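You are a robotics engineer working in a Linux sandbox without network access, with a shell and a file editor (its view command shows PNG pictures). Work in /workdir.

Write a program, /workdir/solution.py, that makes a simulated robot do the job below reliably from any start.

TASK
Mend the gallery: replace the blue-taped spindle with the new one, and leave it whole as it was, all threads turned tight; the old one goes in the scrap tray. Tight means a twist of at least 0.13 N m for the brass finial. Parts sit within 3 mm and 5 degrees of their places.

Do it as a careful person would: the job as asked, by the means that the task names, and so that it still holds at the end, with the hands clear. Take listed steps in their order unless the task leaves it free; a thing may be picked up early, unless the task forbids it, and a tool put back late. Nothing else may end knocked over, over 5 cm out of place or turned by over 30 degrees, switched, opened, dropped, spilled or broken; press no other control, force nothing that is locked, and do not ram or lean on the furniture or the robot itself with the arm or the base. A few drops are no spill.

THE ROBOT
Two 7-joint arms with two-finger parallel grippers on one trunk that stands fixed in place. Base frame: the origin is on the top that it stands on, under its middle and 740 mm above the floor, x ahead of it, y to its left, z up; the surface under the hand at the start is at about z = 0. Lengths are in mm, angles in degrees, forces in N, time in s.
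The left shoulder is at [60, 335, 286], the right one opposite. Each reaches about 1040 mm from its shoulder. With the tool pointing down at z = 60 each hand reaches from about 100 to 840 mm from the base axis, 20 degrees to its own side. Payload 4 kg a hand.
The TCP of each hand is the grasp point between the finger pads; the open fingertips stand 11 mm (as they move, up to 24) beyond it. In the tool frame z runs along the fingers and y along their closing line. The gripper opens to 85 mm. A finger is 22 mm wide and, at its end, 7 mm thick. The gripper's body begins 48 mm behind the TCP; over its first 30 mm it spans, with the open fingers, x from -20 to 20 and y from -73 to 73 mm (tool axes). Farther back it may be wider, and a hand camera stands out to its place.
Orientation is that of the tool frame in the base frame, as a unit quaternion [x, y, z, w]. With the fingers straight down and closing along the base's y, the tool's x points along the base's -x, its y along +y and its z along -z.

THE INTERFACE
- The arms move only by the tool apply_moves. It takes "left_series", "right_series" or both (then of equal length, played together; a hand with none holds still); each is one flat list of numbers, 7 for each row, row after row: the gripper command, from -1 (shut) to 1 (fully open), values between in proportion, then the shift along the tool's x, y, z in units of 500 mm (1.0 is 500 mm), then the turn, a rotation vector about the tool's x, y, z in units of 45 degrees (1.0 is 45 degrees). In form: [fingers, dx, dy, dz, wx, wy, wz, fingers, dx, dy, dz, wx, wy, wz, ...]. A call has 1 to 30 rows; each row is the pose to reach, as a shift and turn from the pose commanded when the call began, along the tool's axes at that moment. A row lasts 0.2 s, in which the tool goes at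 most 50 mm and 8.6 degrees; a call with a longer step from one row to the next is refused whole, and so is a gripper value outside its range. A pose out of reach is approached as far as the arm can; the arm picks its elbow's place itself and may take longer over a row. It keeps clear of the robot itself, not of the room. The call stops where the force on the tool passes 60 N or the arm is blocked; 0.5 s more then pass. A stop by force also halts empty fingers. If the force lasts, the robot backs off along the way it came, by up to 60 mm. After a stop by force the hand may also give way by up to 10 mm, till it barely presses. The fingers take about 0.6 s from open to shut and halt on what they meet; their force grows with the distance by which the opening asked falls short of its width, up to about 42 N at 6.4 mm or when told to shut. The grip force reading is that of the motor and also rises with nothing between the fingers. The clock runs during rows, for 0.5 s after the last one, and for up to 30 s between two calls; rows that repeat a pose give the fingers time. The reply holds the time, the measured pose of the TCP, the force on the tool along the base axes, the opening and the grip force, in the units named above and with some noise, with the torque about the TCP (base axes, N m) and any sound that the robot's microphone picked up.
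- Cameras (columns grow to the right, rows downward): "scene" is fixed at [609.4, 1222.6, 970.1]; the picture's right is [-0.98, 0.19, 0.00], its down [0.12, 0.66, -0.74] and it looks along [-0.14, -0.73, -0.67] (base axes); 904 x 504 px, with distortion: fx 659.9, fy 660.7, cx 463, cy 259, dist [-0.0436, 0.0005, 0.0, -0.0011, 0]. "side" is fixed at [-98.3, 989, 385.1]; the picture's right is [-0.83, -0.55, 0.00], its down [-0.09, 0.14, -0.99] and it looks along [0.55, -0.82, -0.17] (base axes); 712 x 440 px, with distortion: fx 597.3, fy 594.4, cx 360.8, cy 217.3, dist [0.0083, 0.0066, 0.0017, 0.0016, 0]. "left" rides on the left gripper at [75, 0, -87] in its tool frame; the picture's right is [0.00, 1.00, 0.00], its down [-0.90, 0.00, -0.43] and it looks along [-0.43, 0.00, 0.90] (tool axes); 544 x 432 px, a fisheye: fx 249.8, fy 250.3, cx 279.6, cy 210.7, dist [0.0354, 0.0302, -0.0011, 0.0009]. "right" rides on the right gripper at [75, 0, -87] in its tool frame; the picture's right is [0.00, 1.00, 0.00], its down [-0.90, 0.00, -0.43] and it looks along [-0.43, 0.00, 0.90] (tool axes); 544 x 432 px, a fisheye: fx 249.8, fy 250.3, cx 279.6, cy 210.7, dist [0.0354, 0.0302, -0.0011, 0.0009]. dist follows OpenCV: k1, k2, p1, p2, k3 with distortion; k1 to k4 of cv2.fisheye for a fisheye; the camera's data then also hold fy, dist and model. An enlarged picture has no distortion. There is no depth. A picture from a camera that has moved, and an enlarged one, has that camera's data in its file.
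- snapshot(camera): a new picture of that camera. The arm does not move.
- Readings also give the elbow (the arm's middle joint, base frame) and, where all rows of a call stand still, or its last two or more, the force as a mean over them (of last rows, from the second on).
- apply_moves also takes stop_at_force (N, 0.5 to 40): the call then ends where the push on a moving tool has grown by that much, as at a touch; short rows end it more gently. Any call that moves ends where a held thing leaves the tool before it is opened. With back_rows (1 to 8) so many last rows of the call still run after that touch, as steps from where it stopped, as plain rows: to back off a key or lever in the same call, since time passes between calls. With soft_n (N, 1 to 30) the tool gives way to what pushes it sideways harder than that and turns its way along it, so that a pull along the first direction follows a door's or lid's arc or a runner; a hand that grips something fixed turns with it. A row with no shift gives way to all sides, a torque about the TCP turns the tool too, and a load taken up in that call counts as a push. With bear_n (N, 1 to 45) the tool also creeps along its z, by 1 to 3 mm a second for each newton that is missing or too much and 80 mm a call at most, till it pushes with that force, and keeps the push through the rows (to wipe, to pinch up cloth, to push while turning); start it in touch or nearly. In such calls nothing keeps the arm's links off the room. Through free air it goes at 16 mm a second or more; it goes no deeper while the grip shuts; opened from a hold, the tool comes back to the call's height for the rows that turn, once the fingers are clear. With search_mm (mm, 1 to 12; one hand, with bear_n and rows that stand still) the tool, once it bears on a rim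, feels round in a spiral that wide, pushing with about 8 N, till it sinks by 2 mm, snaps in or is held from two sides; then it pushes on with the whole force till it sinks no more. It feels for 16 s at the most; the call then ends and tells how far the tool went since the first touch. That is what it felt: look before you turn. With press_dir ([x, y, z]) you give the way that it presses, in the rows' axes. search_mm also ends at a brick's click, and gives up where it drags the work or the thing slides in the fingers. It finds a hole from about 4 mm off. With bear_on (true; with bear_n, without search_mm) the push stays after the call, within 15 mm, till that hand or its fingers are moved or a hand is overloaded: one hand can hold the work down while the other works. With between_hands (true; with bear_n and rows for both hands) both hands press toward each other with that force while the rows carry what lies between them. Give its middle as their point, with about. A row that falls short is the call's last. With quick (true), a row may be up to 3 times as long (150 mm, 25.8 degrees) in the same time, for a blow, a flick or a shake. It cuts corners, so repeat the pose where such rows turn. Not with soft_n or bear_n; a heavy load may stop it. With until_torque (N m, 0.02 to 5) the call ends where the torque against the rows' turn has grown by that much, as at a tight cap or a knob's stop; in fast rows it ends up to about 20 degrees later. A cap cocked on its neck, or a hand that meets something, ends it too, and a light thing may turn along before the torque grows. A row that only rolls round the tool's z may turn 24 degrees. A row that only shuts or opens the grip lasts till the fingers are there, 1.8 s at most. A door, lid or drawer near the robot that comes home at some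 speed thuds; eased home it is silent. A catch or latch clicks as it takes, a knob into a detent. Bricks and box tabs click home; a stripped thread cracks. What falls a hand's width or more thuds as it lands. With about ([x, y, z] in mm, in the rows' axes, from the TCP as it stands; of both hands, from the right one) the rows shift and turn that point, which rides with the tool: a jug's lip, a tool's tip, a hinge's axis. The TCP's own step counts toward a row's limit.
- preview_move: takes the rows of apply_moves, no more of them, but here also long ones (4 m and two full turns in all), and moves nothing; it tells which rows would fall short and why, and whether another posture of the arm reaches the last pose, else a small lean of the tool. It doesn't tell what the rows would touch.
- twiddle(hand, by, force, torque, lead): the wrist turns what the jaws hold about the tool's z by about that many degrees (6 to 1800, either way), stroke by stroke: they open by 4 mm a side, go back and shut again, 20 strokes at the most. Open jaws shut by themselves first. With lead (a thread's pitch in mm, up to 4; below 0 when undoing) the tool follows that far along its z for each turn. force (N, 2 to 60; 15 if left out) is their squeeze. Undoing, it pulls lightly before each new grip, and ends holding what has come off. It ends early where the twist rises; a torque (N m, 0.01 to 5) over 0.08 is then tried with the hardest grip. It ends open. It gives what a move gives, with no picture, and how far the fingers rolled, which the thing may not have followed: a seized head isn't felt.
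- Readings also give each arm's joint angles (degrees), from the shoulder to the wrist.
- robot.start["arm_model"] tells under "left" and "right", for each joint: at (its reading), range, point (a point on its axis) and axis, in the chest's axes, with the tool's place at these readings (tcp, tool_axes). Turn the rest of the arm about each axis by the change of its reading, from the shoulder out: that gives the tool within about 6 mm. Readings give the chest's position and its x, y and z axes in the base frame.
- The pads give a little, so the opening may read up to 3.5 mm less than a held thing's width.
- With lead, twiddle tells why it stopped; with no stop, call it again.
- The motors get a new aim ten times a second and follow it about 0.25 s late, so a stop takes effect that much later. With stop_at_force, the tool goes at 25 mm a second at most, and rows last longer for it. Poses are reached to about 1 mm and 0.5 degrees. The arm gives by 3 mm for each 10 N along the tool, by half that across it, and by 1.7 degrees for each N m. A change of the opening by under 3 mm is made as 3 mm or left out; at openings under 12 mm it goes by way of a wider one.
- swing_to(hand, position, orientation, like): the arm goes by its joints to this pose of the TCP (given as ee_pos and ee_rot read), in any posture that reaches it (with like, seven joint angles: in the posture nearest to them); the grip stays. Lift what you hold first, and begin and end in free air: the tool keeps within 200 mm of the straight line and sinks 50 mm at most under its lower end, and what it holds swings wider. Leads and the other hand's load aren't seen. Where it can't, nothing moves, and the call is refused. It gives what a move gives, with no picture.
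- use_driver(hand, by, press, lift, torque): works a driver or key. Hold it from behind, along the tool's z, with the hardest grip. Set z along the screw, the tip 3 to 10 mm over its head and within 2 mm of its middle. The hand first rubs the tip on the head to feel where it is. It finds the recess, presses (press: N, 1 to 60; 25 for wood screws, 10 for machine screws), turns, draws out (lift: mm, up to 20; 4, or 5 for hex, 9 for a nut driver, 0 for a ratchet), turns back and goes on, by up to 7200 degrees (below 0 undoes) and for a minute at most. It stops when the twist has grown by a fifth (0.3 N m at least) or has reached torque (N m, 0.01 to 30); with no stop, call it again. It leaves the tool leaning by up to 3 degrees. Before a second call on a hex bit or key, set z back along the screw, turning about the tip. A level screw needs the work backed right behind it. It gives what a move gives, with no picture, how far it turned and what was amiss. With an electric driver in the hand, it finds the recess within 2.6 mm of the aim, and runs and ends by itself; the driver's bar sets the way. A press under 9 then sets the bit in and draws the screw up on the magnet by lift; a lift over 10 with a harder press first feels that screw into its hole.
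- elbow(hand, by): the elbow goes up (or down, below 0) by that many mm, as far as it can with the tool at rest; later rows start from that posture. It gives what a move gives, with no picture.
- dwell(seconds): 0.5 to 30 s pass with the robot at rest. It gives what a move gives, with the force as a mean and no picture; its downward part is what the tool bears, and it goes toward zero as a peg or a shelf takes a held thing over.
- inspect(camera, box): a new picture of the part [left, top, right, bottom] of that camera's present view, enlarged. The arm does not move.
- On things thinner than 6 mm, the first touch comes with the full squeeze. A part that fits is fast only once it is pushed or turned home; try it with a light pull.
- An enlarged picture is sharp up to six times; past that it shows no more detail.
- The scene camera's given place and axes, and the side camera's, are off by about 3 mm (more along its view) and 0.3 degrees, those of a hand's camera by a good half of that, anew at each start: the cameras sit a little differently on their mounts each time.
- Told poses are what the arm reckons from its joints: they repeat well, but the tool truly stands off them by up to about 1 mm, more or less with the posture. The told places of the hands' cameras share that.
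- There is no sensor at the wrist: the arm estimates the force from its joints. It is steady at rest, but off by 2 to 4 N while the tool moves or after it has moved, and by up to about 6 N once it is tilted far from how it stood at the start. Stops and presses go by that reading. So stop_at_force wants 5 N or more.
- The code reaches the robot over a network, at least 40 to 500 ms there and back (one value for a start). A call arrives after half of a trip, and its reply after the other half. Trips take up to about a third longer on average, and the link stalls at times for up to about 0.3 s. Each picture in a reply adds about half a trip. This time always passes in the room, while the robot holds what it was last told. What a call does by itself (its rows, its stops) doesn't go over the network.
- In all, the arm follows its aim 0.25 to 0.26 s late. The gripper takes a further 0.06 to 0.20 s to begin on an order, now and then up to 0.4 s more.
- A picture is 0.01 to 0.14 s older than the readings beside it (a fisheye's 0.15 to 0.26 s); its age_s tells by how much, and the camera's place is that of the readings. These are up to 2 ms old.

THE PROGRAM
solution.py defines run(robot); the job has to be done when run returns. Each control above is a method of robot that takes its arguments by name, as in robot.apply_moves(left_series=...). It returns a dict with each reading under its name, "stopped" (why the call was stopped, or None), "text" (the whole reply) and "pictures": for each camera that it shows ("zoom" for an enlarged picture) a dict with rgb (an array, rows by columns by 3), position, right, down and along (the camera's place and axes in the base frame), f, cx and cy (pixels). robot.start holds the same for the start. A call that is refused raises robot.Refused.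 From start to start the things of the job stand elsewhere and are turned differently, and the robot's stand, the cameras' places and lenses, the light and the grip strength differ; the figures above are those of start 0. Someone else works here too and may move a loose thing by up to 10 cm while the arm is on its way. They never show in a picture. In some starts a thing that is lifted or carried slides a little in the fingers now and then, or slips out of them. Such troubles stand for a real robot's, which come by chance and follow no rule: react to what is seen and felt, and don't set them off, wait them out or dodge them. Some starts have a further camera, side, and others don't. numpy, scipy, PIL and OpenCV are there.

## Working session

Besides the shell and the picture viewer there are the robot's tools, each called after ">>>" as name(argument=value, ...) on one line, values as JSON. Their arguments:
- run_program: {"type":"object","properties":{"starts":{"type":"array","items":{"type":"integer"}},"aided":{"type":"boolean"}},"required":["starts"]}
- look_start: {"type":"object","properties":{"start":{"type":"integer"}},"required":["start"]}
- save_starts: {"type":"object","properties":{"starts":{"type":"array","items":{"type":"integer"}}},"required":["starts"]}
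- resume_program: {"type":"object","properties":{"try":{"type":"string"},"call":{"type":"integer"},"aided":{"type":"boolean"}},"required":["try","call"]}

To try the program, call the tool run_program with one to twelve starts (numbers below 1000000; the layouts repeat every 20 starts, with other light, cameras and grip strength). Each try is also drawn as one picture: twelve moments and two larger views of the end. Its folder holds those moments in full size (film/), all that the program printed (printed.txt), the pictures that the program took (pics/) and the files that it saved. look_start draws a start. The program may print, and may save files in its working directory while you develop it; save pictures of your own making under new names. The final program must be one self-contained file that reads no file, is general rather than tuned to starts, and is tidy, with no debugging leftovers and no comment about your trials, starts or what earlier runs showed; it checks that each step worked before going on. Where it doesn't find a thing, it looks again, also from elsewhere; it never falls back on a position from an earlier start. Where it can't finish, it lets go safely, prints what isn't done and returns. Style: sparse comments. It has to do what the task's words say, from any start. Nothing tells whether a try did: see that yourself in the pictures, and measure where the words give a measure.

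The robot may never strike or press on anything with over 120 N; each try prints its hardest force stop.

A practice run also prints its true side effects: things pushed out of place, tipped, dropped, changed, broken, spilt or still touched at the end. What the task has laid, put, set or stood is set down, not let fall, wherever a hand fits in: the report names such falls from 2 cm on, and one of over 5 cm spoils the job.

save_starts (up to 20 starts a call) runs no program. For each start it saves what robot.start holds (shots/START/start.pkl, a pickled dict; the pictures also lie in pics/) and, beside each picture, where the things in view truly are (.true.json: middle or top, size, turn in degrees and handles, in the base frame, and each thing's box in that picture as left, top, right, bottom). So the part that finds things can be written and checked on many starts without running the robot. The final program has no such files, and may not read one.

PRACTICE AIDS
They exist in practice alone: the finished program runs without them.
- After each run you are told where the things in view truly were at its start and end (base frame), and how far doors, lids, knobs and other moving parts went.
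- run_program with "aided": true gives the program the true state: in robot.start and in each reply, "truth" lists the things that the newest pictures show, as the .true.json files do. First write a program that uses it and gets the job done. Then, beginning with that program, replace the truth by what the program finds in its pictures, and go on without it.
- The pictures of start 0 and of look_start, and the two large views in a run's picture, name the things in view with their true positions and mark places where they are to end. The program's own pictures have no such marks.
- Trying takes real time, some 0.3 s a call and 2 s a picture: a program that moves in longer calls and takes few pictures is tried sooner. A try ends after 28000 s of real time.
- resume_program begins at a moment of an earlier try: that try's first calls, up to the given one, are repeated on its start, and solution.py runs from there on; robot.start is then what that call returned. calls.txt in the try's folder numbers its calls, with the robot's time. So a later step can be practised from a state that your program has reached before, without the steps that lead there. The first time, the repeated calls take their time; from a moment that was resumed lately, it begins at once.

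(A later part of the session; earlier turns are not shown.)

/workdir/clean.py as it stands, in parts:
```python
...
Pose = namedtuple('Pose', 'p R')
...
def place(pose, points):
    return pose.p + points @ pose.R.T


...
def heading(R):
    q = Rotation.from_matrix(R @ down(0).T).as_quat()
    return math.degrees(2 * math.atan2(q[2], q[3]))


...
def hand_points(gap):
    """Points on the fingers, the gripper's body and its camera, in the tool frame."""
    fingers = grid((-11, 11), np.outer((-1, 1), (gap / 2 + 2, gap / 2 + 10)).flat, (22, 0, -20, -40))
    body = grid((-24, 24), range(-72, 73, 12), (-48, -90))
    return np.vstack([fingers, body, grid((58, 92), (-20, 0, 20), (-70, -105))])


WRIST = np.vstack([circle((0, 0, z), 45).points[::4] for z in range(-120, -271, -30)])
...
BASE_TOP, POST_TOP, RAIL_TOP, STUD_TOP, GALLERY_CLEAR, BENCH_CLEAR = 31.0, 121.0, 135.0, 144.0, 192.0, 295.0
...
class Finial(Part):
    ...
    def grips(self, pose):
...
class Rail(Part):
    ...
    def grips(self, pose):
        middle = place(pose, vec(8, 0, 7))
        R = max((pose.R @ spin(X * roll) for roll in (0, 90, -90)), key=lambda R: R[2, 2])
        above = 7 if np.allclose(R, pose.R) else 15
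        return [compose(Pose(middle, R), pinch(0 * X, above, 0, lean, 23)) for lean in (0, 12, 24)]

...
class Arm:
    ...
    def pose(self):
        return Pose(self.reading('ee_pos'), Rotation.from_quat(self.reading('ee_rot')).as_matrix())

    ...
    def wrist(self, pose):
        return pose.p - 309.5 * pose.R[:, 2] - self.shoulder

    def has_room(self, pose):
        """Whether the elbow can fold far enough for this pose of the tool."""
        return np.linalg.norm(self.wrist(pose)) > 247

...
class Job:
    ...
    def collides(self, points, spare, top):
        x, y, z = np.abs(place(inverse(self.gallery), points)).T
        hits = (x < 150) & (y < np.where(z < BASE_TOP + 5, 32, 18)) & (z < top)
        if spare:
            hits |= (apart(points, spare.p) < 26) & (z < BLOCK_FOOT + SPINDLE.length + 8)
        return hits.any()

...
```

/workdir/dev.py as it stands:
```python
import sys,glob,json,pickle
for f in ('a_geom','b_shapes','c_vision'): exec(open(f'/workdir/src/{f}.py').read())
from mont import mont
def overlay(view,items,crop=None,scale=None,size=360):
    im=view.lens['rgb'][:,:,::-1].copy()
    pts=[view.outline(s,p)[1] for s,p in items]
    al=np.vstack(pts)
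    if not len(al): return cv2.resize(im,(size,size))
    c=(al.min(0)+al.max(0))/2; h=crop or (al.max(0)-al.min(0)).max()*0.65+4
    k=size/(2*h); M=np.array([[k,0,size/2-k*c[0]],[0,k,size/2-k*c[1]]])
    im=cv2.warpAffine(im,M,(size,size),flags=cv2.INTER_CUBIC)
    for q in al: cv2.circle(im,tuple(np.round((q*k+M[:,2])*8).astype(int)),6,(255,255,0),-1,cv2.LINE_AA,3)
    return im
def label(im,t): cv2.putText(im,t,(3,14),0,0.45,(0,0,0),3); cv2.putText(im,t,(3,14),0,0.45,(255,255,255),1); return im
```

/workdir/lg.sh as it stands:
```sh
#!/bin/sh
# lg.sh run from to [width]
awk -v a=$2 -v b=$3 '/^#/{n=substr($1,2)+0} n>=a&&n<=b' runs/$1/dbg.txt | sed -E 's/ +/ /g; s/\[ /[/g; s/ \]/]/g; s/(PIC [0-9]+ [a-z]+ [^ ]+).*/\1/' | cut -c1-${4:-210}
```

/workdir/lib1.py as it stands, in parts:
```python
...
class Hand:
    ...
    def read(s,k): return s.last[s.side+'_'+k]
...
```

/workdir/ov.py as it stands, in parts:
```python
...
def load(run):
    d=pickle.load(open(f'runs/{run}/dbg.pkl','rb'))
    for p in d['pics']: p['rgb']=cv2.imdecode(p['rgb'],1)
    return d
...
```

```bash
cd /workdir; sed -n '/^class Part/,$p' src/c_vision.py; ls runs/048_start0 runs/048_start0/film | head -50; sed -n 200,230p runs/048_start0/calls.txt | cut -c1-220
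```

```text
class Part:
    """A part's slant is the angle from the tool's axis to its own, toward the camera."""
    span, least_fit = 0.0, 0.58

    def __init__(self, name):
        self.name = name
        self.left_at = self.spot = None

    def propped_at(self, spot):
        return []

    def is_itself(self, views, colours, pose):
        return True

    def gripped(self, pose, tool):
        """Its pose once the fingers have shut on it."""
        return pose

    def may_rest(self, slant):
        return True


class Finial(Part):
    shape = held_shape = FINIAL
    widths, gap, size, sight = (26, 40), 38.0, 36.0, (20 * UP, 30)

    def __init__(self, name, post):
        super().__init__(name)
        self.post, self.seated = post, None

    def sightings(self, views, colours, where, level=0.0):
        brass = laid_out(views, lambda view: colours.mask(view, 'brass'), level + 18)
        spots = [at_height(p, level) for p in PLAN.balls(brass * where, 0.22)[:3]]
        return [(p, [upright(p)] + [lying(p, 20, yaw, 11, 5.2) for yaw in range(0, 360, 10)]) for p in spots]

    def propped_at(self, spot):
        rests = (9, 35), (24, -25), (33, -50), (38, -70)
        return [lying(spot, 20, yaw, *rest) for yaw in range(0, 360, 20) for rest in rests]

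    def grips(self, pose):
        ball, axis = place(pose, BALL), pose.R[:, 2]
        if axis[2] > 0.7:
            return [around_ball(ball, yaw, lean, depth) for depth in (7, 22) for lean in (FINIAL_LEAN, 20, 35)
                    for yaw in (-90, 0, -45, 45, 90, -135, 135)]
        if axis[2] < -0.5:
            return [pinch(place(pose, 6 * UP), 7, azimuth(axis) + turn, lean)
                    for turn in (0, 180, 45, -45, 135, -135, 90, -90) for lean in (0, 15, 30)]
        square = [pinch(ball - 6 * axis * (abs(turn) == 90), 13.4, azimuth(axis) + turn, lean)
                  for turn in (0, 180, 40, -40, 90, -90, 140, -140) for lean in (15, 0, -20, 37)]
        return square + [pinch(ball - 6 * axis, 11, yaw, lean) for yaw in range(-180, 180, 15) for lean in (8, 18, 30)]

    def gripped(self, pose, tool):
        """The pads turn a lying finial square to themselves."""
        R = spin(UP * nearest_turn(heading(tool.R) - azimuth(pose.R[:, 2]), 0, 90)) @ pose.R
        return Pose(place(pose, BALL) - R @ BALL, R)

    def resting(self, slant):
        """The hand's heading and lean that stand it up, or else lay it down with its top away from the shoulder."""
        if -45 < slant < 25:
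            return -90, -slant
        return -90 if slant > 0 else -135, 0


class Rail(Part):
    shape, held_shape, least_fit = RAIL, RAIL_FRONT, 0.7
    widths, gap, size, span, sight = (30, 14), 46.0, 150.0, 120.0, (vec(POST_X - 20, 0, 14), 36)

    def sightings(self, views, colours, where):
        tilts = [spin(Y * pitch) @ spin(X * roll) for pitch in (0, 3, -3, 6, -6) for roll in (0, 90, 20, -20, 50, -50)]
        return [(p, [self.resting_at(p, spin(UP * nearest_turn(yaw, 0, 180)) @ tilt) for tilt in tilts])
                for p, yaw in bars_in(views, colours, 270, 30, 0.3, where)]

    def resting_at(self, middle, R):
        """With its lowest corner on the bench."""
        return Pose(at_height(middle, np.abs(R[2]) @ (135, 15, 7)) - 7 * R[:, 2], R)

    def grips(self, pose):
        middle = place(pose, vec(8, 0, 7))
        R = max((pose.R @ spin(X * roll) for roll in (0, 90, -90)), key=lambda R: R[2, 2])
        above = 7 if np.allclose(R, pose.R) else 15
        return [compose(Pose(middle, R), pinch(0 * X, above, 0, lean, 23)) for lean in (0, 12, 24)]

    def resting(self, slant):
        return 0, -slant


class Spindle(Part):
    shape = held_shape = SPINDLE
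    widths, gap, size, span, sight = (15,), 28.0, 70.0, 50.0, (53 * UP, 36)

    def __init__(self, name, taped):
        super().__init__(name)
        self.taped = taped

    def sightings(self, views, colours, where):
        if self.taped:
            spots = PLAN.peaks(PLAN.mean(laid_out(views, lambda view: colours.mask(view, 'tape'), 15), 8) * where, 0.2)
        else:
            spots = [p for p, _ in bars_in(views, colours, 104, 14, 0.3, where)]
        rests = (7.8, 0), (22, 18), (22, -18), (30, 0)
        return [(p, [lying(p, 53, yaw, *rest) for yaw in range(0, 180, 6) for rest in rests]) for p in spots[:4]]

    def is_itself(self, views, colours, pose):
        axis = place(pose, np.outer(range(20, 87, 2), UP))
        return self.taped == (max(view.find(colours.mask(view, 'tape'), axis).sum() for view in views) > 2)

    def grips(self, pose):
        return [pinch(place(pose, (53 + way * shift) * UP), 7.8, azimuth(-way * pose.R[:, 2]), lean)
                for lean in (-25, 0, 20, 37) for shift in (0, 35) for way in (1, -1)]

    def gripped(self, pose, tool):
        """Its two ends are alike; the one toward the camera counts as its foot."""
        return compose(pose, Pose(SPINDLE.length * UP, spin(180 * X))) if pose.R[:, 2] @ tool.R[:, 0] > 0 else pose

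    def resting(self, slant):
        return 0, max(-90 - slant, -55)

    def may_rest(self, slant):
        return slant < -75
runs/048_start0:
calls.txt
dbg.pkl
dbg.txt
film
film.png
pics
printed.txt
solution.py

runs/048_start0/film:
00_0s.png
01_57s.png
02_133s.png
03_224s.png
04_363s.png
05_563s.png
06_776s.png
07_1010s.png
08_1247s.png
09_1548s.png
10_1909s.png
11_2320s.png
200 567.6 s apply_moves
201 569.6 s apply_moves
202 569.9 s inspect
203 570.5 s inspect
204 573.8 s apply_moves
205 574.1 s inspect
206 577.8 s apply_moves
207 582.5 s swing_to
208 584.2 s apply_moves
209 589.6 s apply_moves
210 591.3 s apply_moves
211 592.6 s apply_moves
212 594.3 s apply_moves
213 598.3 s apply_moves
214 598.7 s inspect
215 600.1 s apply_moves
216 603.4 s apply_moves
217 604.7 s apply_moves
218 606.3 s apply_moves
219 608.2 s apply_moves
220 609.5 s apply_moves
221 610.8 s apply_moves
222 613.7 s apply_moves
223 614.0 s inspect
224 619.3 s apply_moves
225 619.7 s inspect
226 622.4 s apply_moves
227 623.7 s apply_moves
228 626.7 s apply_moves
229 627.1 s inspect
230 627.7 s inspect
```

```bash
cd /workdir; ./lg.sh 048_start0 204 228 260; ls runs/048_start0/pics | sed -n 100,115p; cat ov.py | head -40
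```

```text
#204 573.8 back_off [361.8 185.9 216.4] e [-0.2 -0.1 0.5] yaw 12.9 [0. 0.] F [0.8, -0.2, -0.1] Mz -0.25 w 30.0 41.7 j [15 10 -12 113 3 56 -41] 
FAILED bring | the rail is the wrong way up #204
#205 PIC 58 inspect park/right_way_up/sockets_show
 FIT 105 park/right_way_up/sockets_show RAIL_SOCKET [355.28 184.46 193.02] d [-0.02 0.52 0.] rot [0. 0. 0.] share 1.00
#206 577.8 park/turn_over [339.9 99.3 279.9] e [-0.1 -0.7 -0.1] yaw 89.5 [-0.1 0.2] F [0.2, -0.1, -0.7] Mz -0.18 w 30.0 41.4 j [31 10 -10 101 2 69 -131] 
#207 SWING 582.5 [-27.9, 47.6, -15.0, 135.7, -72.5, 78.7, 89.1] None
#208 584.2 park/turn_over/take_end [340.5 -102. 263.4] e [0.8 0.4 -0.] yaw 0.2 [0. 57.3] F [2.5, 2.3, -3.1] Mz 0.41 w 59.9 0.0 j [-28 48 -15 136 -73 79 89] 
#209 589.6 park/turn_over/take_end/feel [340.3 -12.4 263.2] e [0.6 -0. -0.2] yaw 0.3 [-0.1 57.3] F [3.8, 2.4, -2.4] Mz 0.63 w 59.9 0.1 j [-15 49 -22 137 -91 74 95] 
#210 591.3 park/turn_over/take_end/grip [340.4 -12.6 263.2] e [0.7 -0.2 -0.2] yaw 0.2 [0. 57.3] F [3.8, 2.2, -1.9] Mz 0.57 w 14.0 42.1 j [-15 49 -22 138 -91 74 95] 
#211 592.6 park/turn_over/let_go/grip [339.8 99.5 279.9] e [-0.2 -0.5 -0.1] yaw 90.0 [0. 0.2] F [-0.2, 0.2, 0.2] Mz -0.18 w 46.4 0.0 j [31 10 -10 101 2 69 -132] 
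#212 594.3 park/turn_over/let_go [339.4 99.5 325.5] e [-0.6 -0.3 0.5] yaw 90.0 [0. 0.2] F [1.2, -0.4, -0.3] Mz -0.13 w 46.4 0.0 j [31 8 -10 95 2 78 -131] 
#213 598.3 park/turn_over [339.8 -12.5 263.1] e [0.1 -0.1 -0.3] yaw 179.8 [0. 57.3] F [2.7, 2.5, -1.4] Mz 0.42 w 14.0 42.2 j [-16 50 -24 138 -91 72 -85] 
#214 PIC 59 inspect park/turn_over/sockets_show
 FIT 106 park/turn_over/sockets_show RAIL_SOCKET [336.27 94.31 256.49] d [-4.03 1.69 0.] rot [0. 0. 0.] share 0.12
#215 600.1 park/turn_over/reach_in [340. 100.8 325.2] e [-0.3 0.2 0.2] yaw 90.0 [0. 0.2] F [-0.3, -0.3, -1.7] Mz -0.12 w 60.5 0.0 j [31 8 -10 95 2 78 -131] 
#216 603.4 park/turn_over/reach_in/feel [340.2 100.2 282.4] e [-0.1 -0.4 2.9] yaw 90.0 [-0.2 0.3] F [-1.0, 0.7, 7.9] Mz -0.21 w 60.8 1.9 j [31 10 -10 100 2 70 -131] 
#217 604.7 park/turn_over/reach_in/settle [339.8 100.4 282.3] e [-0.5 -0.2 2.8] yaw 89.9 [-0.3 0.3] F [-1.3, 0.4, 9.1] Mz -0.18 w 60.8 2.7 j [31 10 -10 100 2 70 -131] 
#218 606.3 park/turn_over/take/grip [340.4 100.5 284.1] e [0.1 -0.1 4.6] yaw 90.0 [0.2 -0.4] F [-0.8, 0.8, 11.6] Mz -0.18 w 0.0 32.1 j [30 9 -10 101 2 70 -131] 
#219 608.2 park/turn_over/feel [340.3 -11.6 240.5] e [0. 0. 0.] yaw 180.2 [-0.1 57.3] F [3.7, 1.2, -2.5] Mz 0.55 w 14.0 41.4 j [-15 54 -22 137 -91 72 -81] stopped in row 6 (left hand): the held thing left the tool; the commanded pose is now the measured one
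#220 609.5 back_off/grip [340.4 100.4 279.3] e [0.1 -0.2 -0.2] yaw 90.0 [0.1 -0.1] F [-0.7, -0.9, 1.2] Mz 0.0 w 11.9 0.1 j [31 10 -10 101 2 69 -131] 
#221 610.8 back_off [340.4 100.4 279.3] e [0.1 -0.2 -0.2] yaw 90.0 [0.1 -0.1] F [-0.4, -0.9, 1.3] Mz 0.0 w 11.9 0.0 j [31 10 -10 101 2 69 -131] 
FAILED park | the rail slipped out of the fingers #221
#222 613.7 see_rail_home/measure_on_posts [350.5 388.9 258.9] e [-0.5 0. -1.1] yaw 90.4 [0. -0.3] F [0.0, -0.5, 0.3] Mz -0.05 w 84.8 0.1 j [1 2 14 114 -1 64 -78] 
#223 PIC 60 inspect see_rail_home/measure_on_posts
#224 619.3 see_rail_home/measure_on_posts [350.7 388.7 259.] e [-0.3 -0.2 -1.] yaw -69.6 [0.2 -0.1] F [0.7, -0.6, 0.1] Mz -0.02 w 84.8 0.0 j [-3 2 9 114 0 64 82] 
#225 PIC 61 inspect see_rail_home/measure_on_posts
 FIT 107 see_rail_home/measure_on_posts RAIL [338.81 379.72 121.87] d [-12.23 -9.14 0.87] rot [-0. 0.09 -0.15] share 0.22
 FIT 108 see_rail_home/measure_on_posts RAIL [343.48 382.95 132.83] d [-7.56 -5.9 3.83] rot [0. -0.02 -0.1] share 0.23
 FIT 109 see_rail_home/measure_on_posts RAIL [352.16 386.89 145.6] d [1.12 -1.96 1.6] rot [0. -0.08 -0.12] share 0.26
 FIT 110 see_rail_home/measure_on_posts RAIL [349.37 383.85 136.59] d [-1.67 -5. 2.59] rot [0.01 -2.45 -0.97] share 0.23
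 FIT 111 see_rail_home/measure_on_posts RAIL [360.48 399.29 134.11] d [9.44 10.44 0.11] rot [0. -0.12 0.05] share 0.22
#226 622.4 back_off/grip [350.6 388.7 258.9] e [-0.4 -0.2 -1.1] yaw -69.5 [0.2 -0.1] F [0.7, -0.5, 0.1] Mz -0.02 w 84.8 0.0 j [-3 2 9 114 0 64 82] 
#227 623.7 back_off [350.6 388.6 258.9] e [-0.4 -0.3 -1.1] yaw -69.5 [0.2 -0.1] F [0.8, -0.6, 0.2] Mz -0.02 w 84.8 0.1 j [-3 2 9 114 0 64 82] 
FAILED see_rail_home | the rail is not where it should be #227
#228 626.7 measure_posts [358.2 388.6 224.2] e [-0.8 -0.3 -0.8] yaw 0.0 [0.1 -0.1] F [0.8, -1.3, 0.1] Mz 0.02 w 84.8 0.0 j [-1 5 11 118 -1 57 13] 
207_zoom.png
211_zoom.json
211_zoom.png
212_zoom.json
212_zoom.png
218_zoom.json
218_zoom.png
220_zoom.json
220_zoom.png
221_zoom.json
221_zoom.png
223_left.json
223_left.png
225_left.json
225_left.png
228_zoom.json
from dev import *
def load(run):
    d=pickle.load(open(f'runs/{run}/dbg.pkl','rb'))
    for p in d['pics']: p['rgb']=cv2.imdecode(p['rgb'],1)
    return d
def views_of(d,f):
    V=[]
    for n,(e,a) in zip(f['pics'],f['eyes']):
        v=View(d['pics'][n],np.zeros(6)); v.eye,v.axes=e,a; V.append(v)
    return V
def tiles(run,sel,size=330,d=None):
    d=d or load(run); ims=[]
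    for i,f in enumerate(d['fits']):
        if sel(i,f):
            for v in views_of(d,f):
                ims.append(label(overlay(v,[(globals()[f['shape']],Pose(*f['pose']))],size=size),f"{run[-7:]} {i} {f['who'][-22:]} {f['share']:.2f}"))
    return ims
if __name__=='__main__':
    run=sys.argv[1]; ids=eval(sys.argv[2]); cols=int(sys.argv[3]); size=int(sys.argv[4])
    mont(tiles(run,lambda i,f:i in ids,size),'pics/m.png',cols,size)
```

```bash
cd /workdir; python3 -c "
from ov import *
d=load('048_start0')
ims=[cv2.resize(d['pics'][n]['rgb'][...,::-1] if False else d['pics'][n]['rgb'],(450,450)) for n in (57,58,59)]
cv2.imwrite('pics/m.png',np.hstack(ims)[...,::-1])
"; sed -n '/^def hand_points/,/^$/p' src/*.py; grep -n "^def pinch" -A8 src/*.py; cat src/b_shapes.py | sed -n 60,116p
```

```text
def hand_points(gap):
    """Points on the fingers, the gripper's body and its camera, in the tool frame."""
    fingers = grid((-11, 11), np.outer((-1, 1), (gap / 2 + 2, gap / 2 + 10)).flat, (22, 0, -20, -40))
    body = grid((-24, 24), range(-72, 73, 12), (-48, -90))
    return np.vstack([fingers, body, grid((58, 92), (-20, 0, 20), (-70, -105))])

src/c_vision.py:307:def pinch(point, above, yaw, lean, tips=25.0):
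src/c_vision.py-308-    """The grip on a point that is so far `above` its support, with the fingertips just clear of that."""
src/c_vision.py-309-    R = down(yaw, lean)
src/c_vision.py-310-    height = -tips * R[2, 2] + 11 * abs(R[2, 0])
src/c_vision.py-311-    return Pose(point + R[:, 2] * (height - above) / R[2, 2], R)
src/c_vision.py-312-
src/c_vision.py-313-
src/c_vision.py-314-def around_ball(ball, yaw, lean, depth=7.0):
src/c_vision.py-315-    R = down(yaw, lean)
    def outline(self, eye):
        return [np.vstack(part) for part in zip(*[member.outline(eye) for member in self.members])]


class Box:
    """A box on z = 0; an edge shows where one of its two faces does."""

    def __init__(self, length, width, height):
        self.hull = grid((-length / 2, length / 2), (-width / 2, width / 2), (0, height))
        edges = Group(*[line(a, b) for a, b in combinations(self.hull, 2) if np.sum(a != b) == 1])
        self.points, self.tangents = edges.outline(None)
        self.faces = np.sign(self.points - self.hull.mean(0)) * (self.tangents == 0)

    def outline(self, eye):
        seen = ((eye - self.points) * self.faces > 0).any(1)
        return self.points[seen], self.tangents[seen]


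def circle(centre, radius):
    angles = np.linspace(0, 2 * np.pi, 40, endpoint=False)
    out = np.outer(np.cos(angles), X) + np.outer(np.sin(angles), Y)
    return Edges(np.add(centre, radius * out), np.cross(UP, out))


def line(a, b):
    points = np.linspace(a, b, int(math.dist(a, b) / 2))[1:-1]
    return Edges(points, 0 * points + unit(np.subtract(b, a)))


def hand_points(gap):
    """Points on the fingers, the gripper's body and its camera, in the tool frame."""
    fingers = grid((-11, 11), np.outer((-1, 1), (gap / 2 + 2, gap / 2 + 10)).flat, (22, 0, -20, -40))
    body = grid((-24, 24), range(-72, 73, 12), (-48, -90))
    return np.vstack([fingers, body, grid((58, 92), (-20, 0, 20), (-70, -105))])


WRIST = np.vstack([circle((0, 0, z), 45).points[::4] for z in range(-120, -271, -30)])
POST_X = 112.0
SLOTS = (-66.0, -22.0, 22.0, 66.0)
BASE_TOP, POST_TOP, RAIL_TOP, STUD_TOP, GALLERY_CLEAR, BENCH_CLEAR = 31.0, 121.0, 135.0, 144.0, 192.0, 295.0
TENON, SPINDLE_FOOT, BLOCK_FOOT = 8.0, 23.0, 14.0
BALL = 26.0 * UP
THREAD_TURNS, PITCH = 6, 1.0
FINIAL_LEAN = 8.0

FINIAL = Lathe((0, 11), (11, 11), (11.01, 6), (14, 6), (18, 11.5), (22, 13), (30, 13), (36, 9.7), (40, 2.8))
SPINDLE = Lathe((0, 3), (1, 4), (8, 4), (8.01, 7.5), (15, 7.5), (17, 5), (20.3, 6.8), (21.7, 6.8), (25, 4.9),
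                (33.5, 5.9), (43.5, 7.9), (61.5, 7.9), (72, 5.9), (80.2, 4.9), (83.5, 6.8), (85, 6.8),
                (88.2, 5), (90.3, 7.5), (98, 7.5), (98.01, 4), (105, 4), (106, 3))
POST = Group(Lathe((0, 2.9), (22, 2.9), (23, 2)), circle((0, 0, 0), 11))
STUD_END = Group(Lathe((14, 2.9), (22, 2.9), (23, 2)), circle((0, 0, 23), 2))
RAIL = Box(270, 30, 14)
RAIL_HOLE = circle((POST_X, 0, 14), 3.63)
RAIL_FRONT = Group(RAIL, RAIL_HOLE)
RAIL_SOCKET = circle((SLOTS[-1], 0, 14), 4.4)
SOCKET = circle((0, 0, 0), 4.4)
```

View /workdir/pics/m.png

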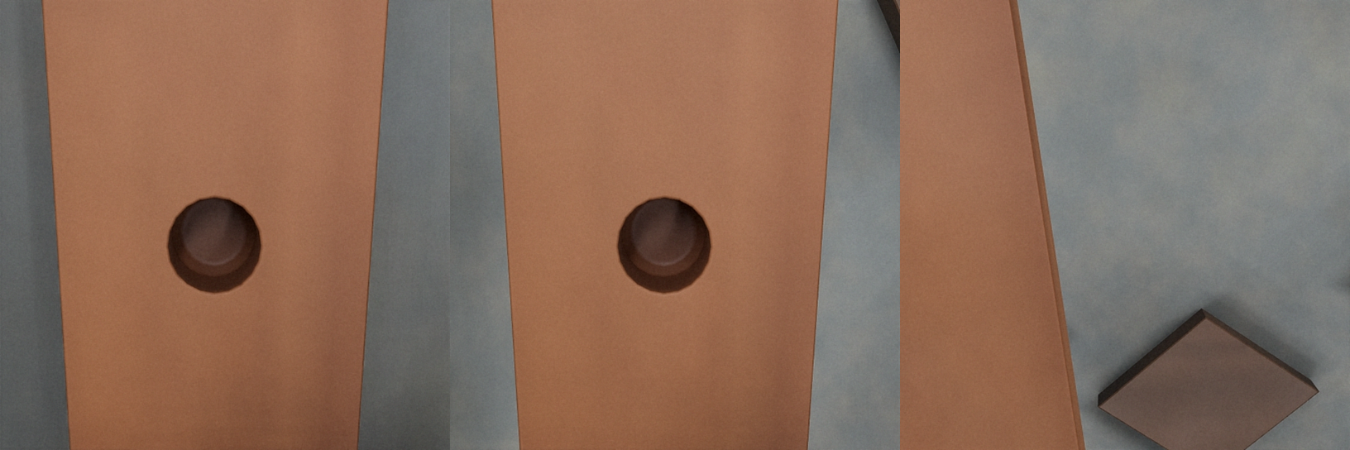

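```bash
cd /workdir; sed -n '/^def fit(/,/^class Colours/p' src/c_vision.py | head -120; grep -n "FAILED\|DROP" runs/048_start13/dbg.txt | head -30; cat runs/048_start13/printed.txt | tail -5
```

```text
def fit(views, shape, guess, give, reach, axes=np.eye(3)):
    """Fit a shape to the edges within `reach` mm of a guess.

    `give` says how far it may be off, along and about the axes (mm, degrees). Several views may
    disagree a little. Returns the pose and the share of the outline that lies on an edge.
    """
    give = vec(*give, *[0.5 * (len(views) > 1)] * 2 * len(views))
    free = give > 0
    pose, _ = sweep(views, shape, guess, reach, axes.T[np.argsort(-give[:3], kind='stable')[:2]])
    state = np.zeros(len(give))
    state[:3] = (pose.p - guess.p) @ axes
    slips = state[6:].reshape(-1, 2)

    def posed(values):
        state[free] = values
        return Pose(guess.p + axes @ state[:3], spin(axes @ state[3:6]) @ guess.R)

    def misfit(values):
        now, parts = posed(values), [values / give[free]]
        for view, slip, local, found, across, weight in matches:
            off = (view.project(place(now, local)) - found) * view.pixel_size(now.p) + slip
            parts.append(weight * np.arcsinh(np.sum(off * across, -1) / 0.12))
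        return np.concatenate(parts)

    for width in [3] * (len(views) > 1) + [1.5, 0.75, 0.5, 0.4]:
        matches, hits = [], []
        for view, slip in zip(views, slips):
            local, pixels, across = view.outline(shape, pose)
            if len(local):
                size = view.pixel_size(pose.p)
                pixels = pixels + slip / size
                sharpness = max(0.9, 0.3 / size, 0.002 * view.lens['f'])
                offset, strength = view.edges(pixels, across, max(2.0, width / size, 1.3 * sharpness))
                weight = 0.5 * np.clip((strength - 6) / 20, 0, 1)
                matches.append((view, slip, local, pixels + offset[:, None] * across, across, weight))
                hits.append((strength > 10) & (np.abs(offset) < sharpness))
        if not matches:
            return pose, 0.0
        pose = posed(least_squares(misfit, state[free].copy(), max_nfev=15).x)
    return pose, float(np.concatenate(hits).mean()) * (np.abs(slips).max() < 2)


def measure(name, views, shape, guesses, give, reach, least, axes=np.eye(3)):
    """The best fit from one of the guesses; later ones have to be plainly better."""
    fits = [fit(views, shape, guess, give, reach, axes) for guess in guesses]
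    best = max(share for _, share in fits)
    if best < least:
        raise Trouble(f'the {name} is not where it should be')
    return next(pose for pose, share in fits if share > best - 0.03)


def tints(rgb):
    """Redness (red over green) and yellowness (green over blue), as logarithms."""
    return -np.diff(np.log(rgb + 4), axis=-1)


class Colours:
233:DROP rail ['park', 'set_down', 'feel'] [  -0. -160.   44.] #148
238:FAILED bring | the rail slipped out of the fingers #152
258:DROP old spindle ['scrap', 'find_tray'] [ 13. -51. 282.] #167
263:FAILED bring | the old spindle slipped out of the fingers #171
271:FAILED see_scrapped | the old spindle is not in the tray #178
290:FAILED bring | the old spindle lies out of reach #189
296:FAILED see_scrapped | the old spindle is not in the tray #194
315:FAILED bring | the old spindle lies out of reach #205
321:FAILED see_scrapped | the old spindle is not in the tray #210
406:FAILED bring | the rail does not go onto its studs #263
431:DROP rail ['park', 'set_down', 'feel'] [  -0. -160.   41.] #272
436:FAILED park | the rail slipped out of the fingers #276
448:FAILED see_rail_home | the rail is not where it should be #282
697:FAILED see_scrapped | the old spindle is not in the tray #451
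715:FAILED bring | the old spindle lies out of reach #462
721:FAILED see_scrapped | the old spindle is not in the tray #467
739:FAILED bring | the old spindle lies out of reach #478
745:FAILED see_scrapped | the old spindle is not in the tray #483
763:FAILED bring | the old spindle lies out of reach #494
769:FAILED see_scrapped | the old spindle is not in the tray #499
787:FAILED bring | the old spindle lies out of reach #510
793:FAILED see_scrapped | the old spindle is not in the tray #515
811:FAILED bring | the old spindle lies out of reach #526
817:FAILED see_scrapped | the old spindle is not in the tray #531
835:FAILED bring | the old spindle lies out of reach #542
841:FAILED see_scrapped | the old spindle is not in the tray #547
859:FAILED bring | the old spindle lies out of reach #558
865:FAILED see_scrapped | the old spindle is not in the tray #563
883:FAILED bring | the old spindle lies out of reach #574
889:FAILED see_scrapped | the old spindle is not in the tray #579
FAILED bring | the old spindle lies out of reach #590
FAILED bring | the old spindle lies out of reach #608
FAILED bring | the old spindle lies out of reach #624
FAILED bring | the old spindle lies out of reach #640
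Stopped: the old spindle is not in the tray. Not done: leave the old spindle in the tray, leave the gallery whole
```

```bash
cd /workdir; cat t13.py | head -50; cat src/z_debug.py
```

```text
exec(open('clean.py').read())
import pickle
st=pickle.load(open('shots/18/start.pkl','rb'))
class R: start=st
J=Job(R)
def test(G,mid,axis,twin,spare=None):
    J.gallery=upright((*G,0)); axis=unit(vec(*axis))
    Rm=Rotation.align_vectors([axis],[UP])[0].as_matrix(); pose=Pose(vec(*mid)-20*axis,Rm)
    part=J.finials[0]; J.finials[1].spot=vec(*twin,0) if twin else None
    ok=[]
    for rank,tool in enumerate(part.grips(pose)):
        across = np.abs((place(pose, part.shape.hull) - tool.p) @ tool.R[:, 1]).max()
        gap = 2 * across + part.gap - part.widths[0]
        hand = place(tool, hand_points(gap))
        if J.arm.has_room(tool) and not J.collides(np.vstack([hand, place(tool, WRIST)]), spare):
            ok.append((rank,round(heading(tool.R)),round(math.degrees(math.acos(-tool.R[2,2]))),round(gap),J.crowds(hand,part)))
    return ok
print(test((350,290),(289.8,230.2,12.8),(0.86,0.5,0.09),(315,190)))
print(test((350,290),(466,201,22),(-0.47,-0.02,-0.88),None))
# coverage for a lying finial beside the frame
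for y in (-48,-52,-56,-60,-66,-72,-80,48,56,66):
    print(y,[len(test((350,290),(330,290+y,12),(math.cos(a),math.sin(a),0.09),None)) for a in np.radians(np.arange(0,360,30))])


# ======== debugging wrapper (not part of the final program)
import pickle, traceback, inspect as _ins
_LOG=open('dbg.txt','w'); _FITS=[]; _N=[0]; _JOB=[]; _TRUTH={}
np.set_printoptions(suppress=True,linewidth=200)
def _say(*a): print(*a,file=_LOG,flush=True)
def _who():
    return '/'.join([f.function for f in _ins.stack()[2:12][::-1] if f.function[0] not in '_<' and f.function not in('run','measure','go','play','travel','attempt','persist','move','bring','stand','look_from','look','zoom','g','view_held','from_both_sides') and f.filename==_who.__code__.co_filename])
_fit0=fit
def _fit(views,shape,guess,give,reach,axes=np.eye(3)):
    r=_fit0(views,shape,guess,give,reach,axes); w=_who()
    name=[k for k,v in globals().items() if v is shape][0]
    _say('  FIT',len(_FITS),w,name,r[0].p.round(2),'d',(r[0].p-guess.p).round(2),'rot',rotvec(r[0].R@guess.R.T).round(2),'share %.2f'%r[1])
    _FITS.append(dict(who=w,shape=name,pics=[v.lens['_n'] for v in views],eyes=[(v.eye,v.axes) for v in views],pose=tuple(r[0]),guess=tuple(guess),give=give,reach=reach,axes=axes,share=r[1]))
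    return r
fit=_fit
_play0=Arm.play
_INJECT=[]
def _play(self,steps,**o):
    try:
        for inj in list(_INJECT):
            if self.load and inj['part'] in self.load.name and inj['who'] in _who():
                _INJECT.remove(inj); _inject(self,**inj)
        return _play0(self,steps,**o)
    finally:
        P=self.pose; r=self.reply
        _say('#%d'%_N[0],r.get('t'),_who(),P.p,'e',(P.p-self.aim.p).round(1),'yaw %.1f'%self.yaw_of(P),np.degrees(P.R[:2,2]).round(1),'F',r[self.side+'_force'],'Mz',r[self.side+'_moment'][2],'w',self.width,r[self.side+'_grasp_force'],'j',np.round(r[self.side+'_joint angles']).astype(int),(r['stopped'] or '')[:150],*[l[:200] for l in r['text'].split('\n') if 'sound' in l or 'out of reach' in l])
Arm.play=_play
def _inject(arm,part,who,at,yaw=0,lean=0,roll=0):
    J=_JOB[0]; load=arm.load; back=arm.aim; _say('INJECT',part,who,at); print('INJECT',part,at)
    if roll: return _flip(J,arm,load,roll,at)
    arm.travel(Pose(J.on_gallery(*at).p,down(yaw,lean)@spin(X*roll))); arm.load=None
    arm.grip(load.gap+10); arm.go(arm.aim.p-60*arm.aim.R[:,2]); arm.grip(0); arm.travel(Pose(at_height(back.p,max(back.p[2],220)),back.R)); arm.load=load
    arm.grip(0)
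def _flip(J,arm,rail,by,at):
    other=J.other; hold=arm.hold
    arm.travel(Pose(HANDOVER, down(90))); pose=upright(place(arm.load_pose,7*UP)-7*UP,90)
    J.take_end(rail,90-by); arm.let_go(); other.play(other.roll_rows(other.aim,by,0))
    J.reach_in(rail,rail.grips(pose)[0],gap=60); arm.grip(0); other.load=None; other.grip(60); other.go(other.aim.p-90*other.aim.R[:,2]); J.make_room()
    arm.travel(Pose(J.on_gallery(*at).p,down(0))); arm.feel(-60*UP); arm.grip(56); arm.go(arm.aim.p+150*UP); arm.load=rail; arm.grip(0)
_cl0=Job.check_load
def _cl(self,*a,**k):
    h=self.arm.hold; m=_cl0(self,*a,**k); _say('  MOVED',h is not self.arm.hold,h.p.round(1),'slant %.1f'%self.arm.slant,'hold',self.arm.hold.p.round(1)); return m
Job.check_load=_cl
_at0=Job.attempt
def _at(self,step,*a):
    ok=_at0(self,step,*a)
    if not ok:
        m=('FAILED',step.__name__,'|',str(self.setback)[:110],'#%d'%_N[0]); _say(*m); step.__name__ in('measure_on_post','see_rail_home','see_fitted','see_scrapped') or print(*m)
    return ok
Job.attempt=_at
class _Spy:
    def __init__(s,r): s._r=r; s.start=r.start; s.Refused=r.Refused; s.pics=[]
    def __getattr__(s,k):
        f=getattr(s._r,k)
        def g(**kw):
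            r=f(**kw); _N[0]+=1
            for p in (r.get('pictures') or {}).values():
                p['_n']=len(s.pics); s.pics.append(dict(p,rgb=cv2.imencode('.png',p['rgb'])[1],who=_who(),call=_N[0]))
                _say('#%d'%_N[0],'PIC',p['_n'],k,_who(),*[(t['name'][:9],t.get('centre'),t['yaw'],t.get('tilt')) for t in r.get('truth') or [] if any(n in t['name'] for n in('finial','spindle','rail','base'))])
            if k=='preview_move': _say('#%d'%_N[0],'PREVIEW',r['text'][:160].replace('\n',' '))
            if k=='twiddle': _say('#%d'%_N[0],'TWIDDLE',r.get('t'),r.get('fingers rolled'),r.get('left_ee_pos'),r.get('left_joint angles'),r['stopped'])
            if k=='swing_to': _say('#%d'%_N[0],'SWING',r.get('t'),r.get(kw['hand']+'_joint angles'),r['stopped'])
            return r
        return g
_ps0=Job.on_thread
def _ps(self,finial):
    r=_ps0(self,finial); _say('  THREAD',_who(),finial.name,r,'share %.2f %.2f rise %.2f'%(_FITS[-2]['share'],_FITS[-1]['share'],_FITS[-1]['pose'][0][2]-_FITS[-2]['pose'][0][2]),'slant %.0f'%self.arm.slant); return r
Job.on_thread=_ps
_seat0=Job.seat
def _seat(self,locate,lead_in,slack,*a):
    G=[]; lg=self.arm.let_go
    def loc(): G.append(locate()); return G[-1]
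    def let(): _say('  SEATED',self.arm.load.name,'%.2f'%(self.arm.load_pose.p[2]-G[-1][2]),len(G)); lg()
    self.arm.let_go=let
    try: return _seat0(self,loc,lead_in,slack,*a)
    finally: del self.arm.let_go
Job.seat=_seat
_init0=Job.__init__
def _init(self,r): _JOB.append(self); _init0(self,r)
Job.__init__=_init
_run=run
def run(robot):
    spy=_Spy(robot)
    _INJECT.extend(_PLANS.get(round(robot.start['left_ee_pos'][0],1),[]))
    try: _run(spy)
    except Exception as e:
        _say(traceback.format_exc()); print('EXC',repr(e)[:200],[f.name for f in traceback.extract_tb(e.__traceback__)][3:])
    finally:
        J=_JOB[0]
        pickle.dump(dict(pics=spy.pics,fits=_FITS,mount=J.mount,grey=getattr(J.colours,'grey',0),bench=getattr(J.colours,'bench',0),gallery=J.gallery and tuple(J.gallery)),open('dbg.pkl','wb'))
_PLANS={}
```

```bash
cd /workdir; sed -n 272,291p runs/048_start13/dbg.txt | cut -c1-220; cat > t16.py <<'E'
exec(open('clean.py').read())
import pickle
st=pickle.load(open('shots/13/start.pkl','rb'))
class R: start=st
J=Job(R)
d=pickle.load(open('runs/048_start13/dbg.pkl','rb'))
J.gallery=Pose(*d['gallery']); print(J.gallery.p, J.arm.shoulder)
def test(pose,part=J.old,verbose=False):
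    ok=[]
    for rank,tool in enumerate(part.grips(pose)):
        across = np.abs((place(pose, part.shape.hull) - tool.p) @ tool.R[:, 1]).max()
        gap = 2 * across + part.gap - part.widths[0]
        hand = place(tool, hand_points(gap))
        a,b=J.arm.has_room(tool), not J.collides(np.vstack([hand, place(tool, WRIST)]), None, GALLERY_CLEAR-10)
        if verbose: print(rank,tool.p.round(0),round(heading(tool.R)),round(math.degrees(math.acos(-tool.R[2,2]))),a,b,np.linalg.norm(J.arm.wrist(tool)).round())
        if a and b: ok.append(rank)
    return ok
if __name__=='__main__':
    F=[f for f in d['fits'] if f['shape']=='SPINDLE' and 'search' in f['who']]
    f=max(F[:8],key=lambda f:f['share']); pose=Pose(*f['pose']); print(pose.p,pose.R[:,2],f['share'])
    print(test(pose,verbose=True))
E
python3 t16.py
```

```text
#179 516.0 search_bench [312.6 288.8 259.1] e [-0.1 -0.5 -0.9] yaw 69.9 [-0.  -0.2] F [0.0, -1.2, 0.6] Mz -0.04 w 85.2 0.1 j [ 13  -4   4 120   0  64 -79] 
#180 PIC 44 snapshot scrap_old/search_bench
#181 521.6 search_bench [312.9 289.1 258.9] e [ 0.2 -0.2 -1.1] yaw -90.4 [0.4 0.1] F [1.7, 0.0, 1.5] Mz -0.05 w 85.2 0.2 j [ 20  -4  10 120   1  64  80] 
#182 PIC 45 snapshot scrap_old/search_bench
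#183 524.0 search_bench [280.4 274.  214.3] e [ 0.4  0.  -0.7] yaw -95.4 [ 0.3 -0. ] F [1.3, -0.5, -0.5] Mz -0.03 w 85.2 0.2 j [ 22  -4   8 130   1  54  80] 
#184 PIC 46 inspect scrap_old/search_bench
#185 529.7 search_bench [280.3 274.  213.9] e [ 0.3  0.  -1.1] yaw 64.6 [ 0.2 -0.1] F [2.2, -0.4, -0.6] Mz -0.05 w 85.2 0.0 j [ 11  -4  -3 129   0  54 -78] 
#186 PIC 47 inspect scrap_old/search_bench
  FIT 83 scrap_old/search_bench/pose_at_rest/likeliest SPINDLE [331.88 269.44   7.8 ] d [0.05 2.73 0.  ] rot [-0.    0.    1.89] share 0.96
  FIT 84 scrap_old/search_bench/pose_at_rest/likeliest SPINDLE [218.74 273.67   7.8 ] d [-0.38 -0.33  0.  ] rot [0. 0. 0.] share 0.46
  FIT 85 scrap_old/search_bench/pose_at_rest/likeliest SPINDLE [231.27 279.55  22.  ] d [-0.08 -0.57  0.  ] rot [0.   0.   0.83] share 0.41
  FIT 86 scrap_old/search_bench/pose_at_rest/likeliest SPINDLE [322.62 269.8   22.  ] d [1.24 1.95 0.  ] rot [-0.    0.    1.93] share 0.54
  FIT 87 scrap_old/search_bench/pose_at_rest/likeliest SPINDLE [228.5  273.46  22.  ] d [3.28 2.08 0.  ] rot [ 0.   -0.   -2.05] share 0.49
  FIT 88 scrap_old/search_bench/pose_at_rest/likeliest SPINDLE [322.26 261.24  22.  ] d [-0.05  0.34  0.  ] rot [-0.    0.    0.27] share 0.35
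#187 PIC 48 snapshot take_out_old/scrap_old/search_bench
  FIT 89 take_out_old/scrap_old/pick_up/spare_in SPINDLE [514.24 347.98  14.  ] d [ 0.24 -0.02  0.  ] rot [0. 0. 0.] share 0.81
#188 543.2 take_out_old/scrap_old/back_off/grip [280.3 274.  213.8] e [ 0.3  0.  -1.2] yaw 64.5 [ 0.2 -0.1] F [2.1, -0.3, -0.4] Mz -0.04 w 85.2 0.1 j [ 11  -4  -3 129   0  54 -78] 
#189 544.6 take_out_old/scrap_old/back_off [280.3 274.  213.8] e [ 0.3  0.  -1.2] yaw 64.5 [ 0.2 -0.1] F [2.2, -0.4, -0.5] Mz -0.04 w 85.2 0.1 j [ 11  -4  -3 129   0  54 -78] 
FAILED bring | the old spindle lies out of reach #189
#190 547.5 see_scrapped/find_tray [514.4 311.4 329.8] e [-0.4 -0.1 -0.2] yaw 90.5 [0.2 0.2] F [2.0, -0.8, 0.8] Mz 0.03 w 85.2 0.0 j [  8  20   8  78  -2  82 -90] 
[299.49545672 339.43883993   0.        ] [ 59.8 335.5 285.9]
[331.88345061 269.44182686   7.8       ] [-9.97432746e-01  7.16094737e-02  2.22044605e-16] 0.961038961038961
0 [270. 274.  27.] -4 25 False False 98.0
1 [288. 273.  27.] 176 25 True False 367.0
2 [235. 276.  27.] -4 25 False False 70.0
3 [323. 270.  27.] 176 25 True False 401.0
4 [279. 273.  25.] -4 0 False False 233.0
5 [279. 273.  25.] 176 0 False False 233.0
6 [244. 276.  25.] -4 0 False False 200.0
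7 [314. 271.  25.] 176 0 True False 267.0
8 [286. 273.  27.] -4 20 True False 341.0
9 [272. 274.  27.] 176 20 False False 124.0
10 [251. 275.  27.] -4 20 True False 306.0
11 [307. 271.  27.] 176 20 False False 156.0
12 [293. 272.  27.] -4 37 True False 426.0
13 [265. 274.  27.] 176 37 False False 53.0
14 [258. 275.  27.] -4 37 True False 391.0
15 [300. 272.  27.] 176 37 False False 75.0
[]
```

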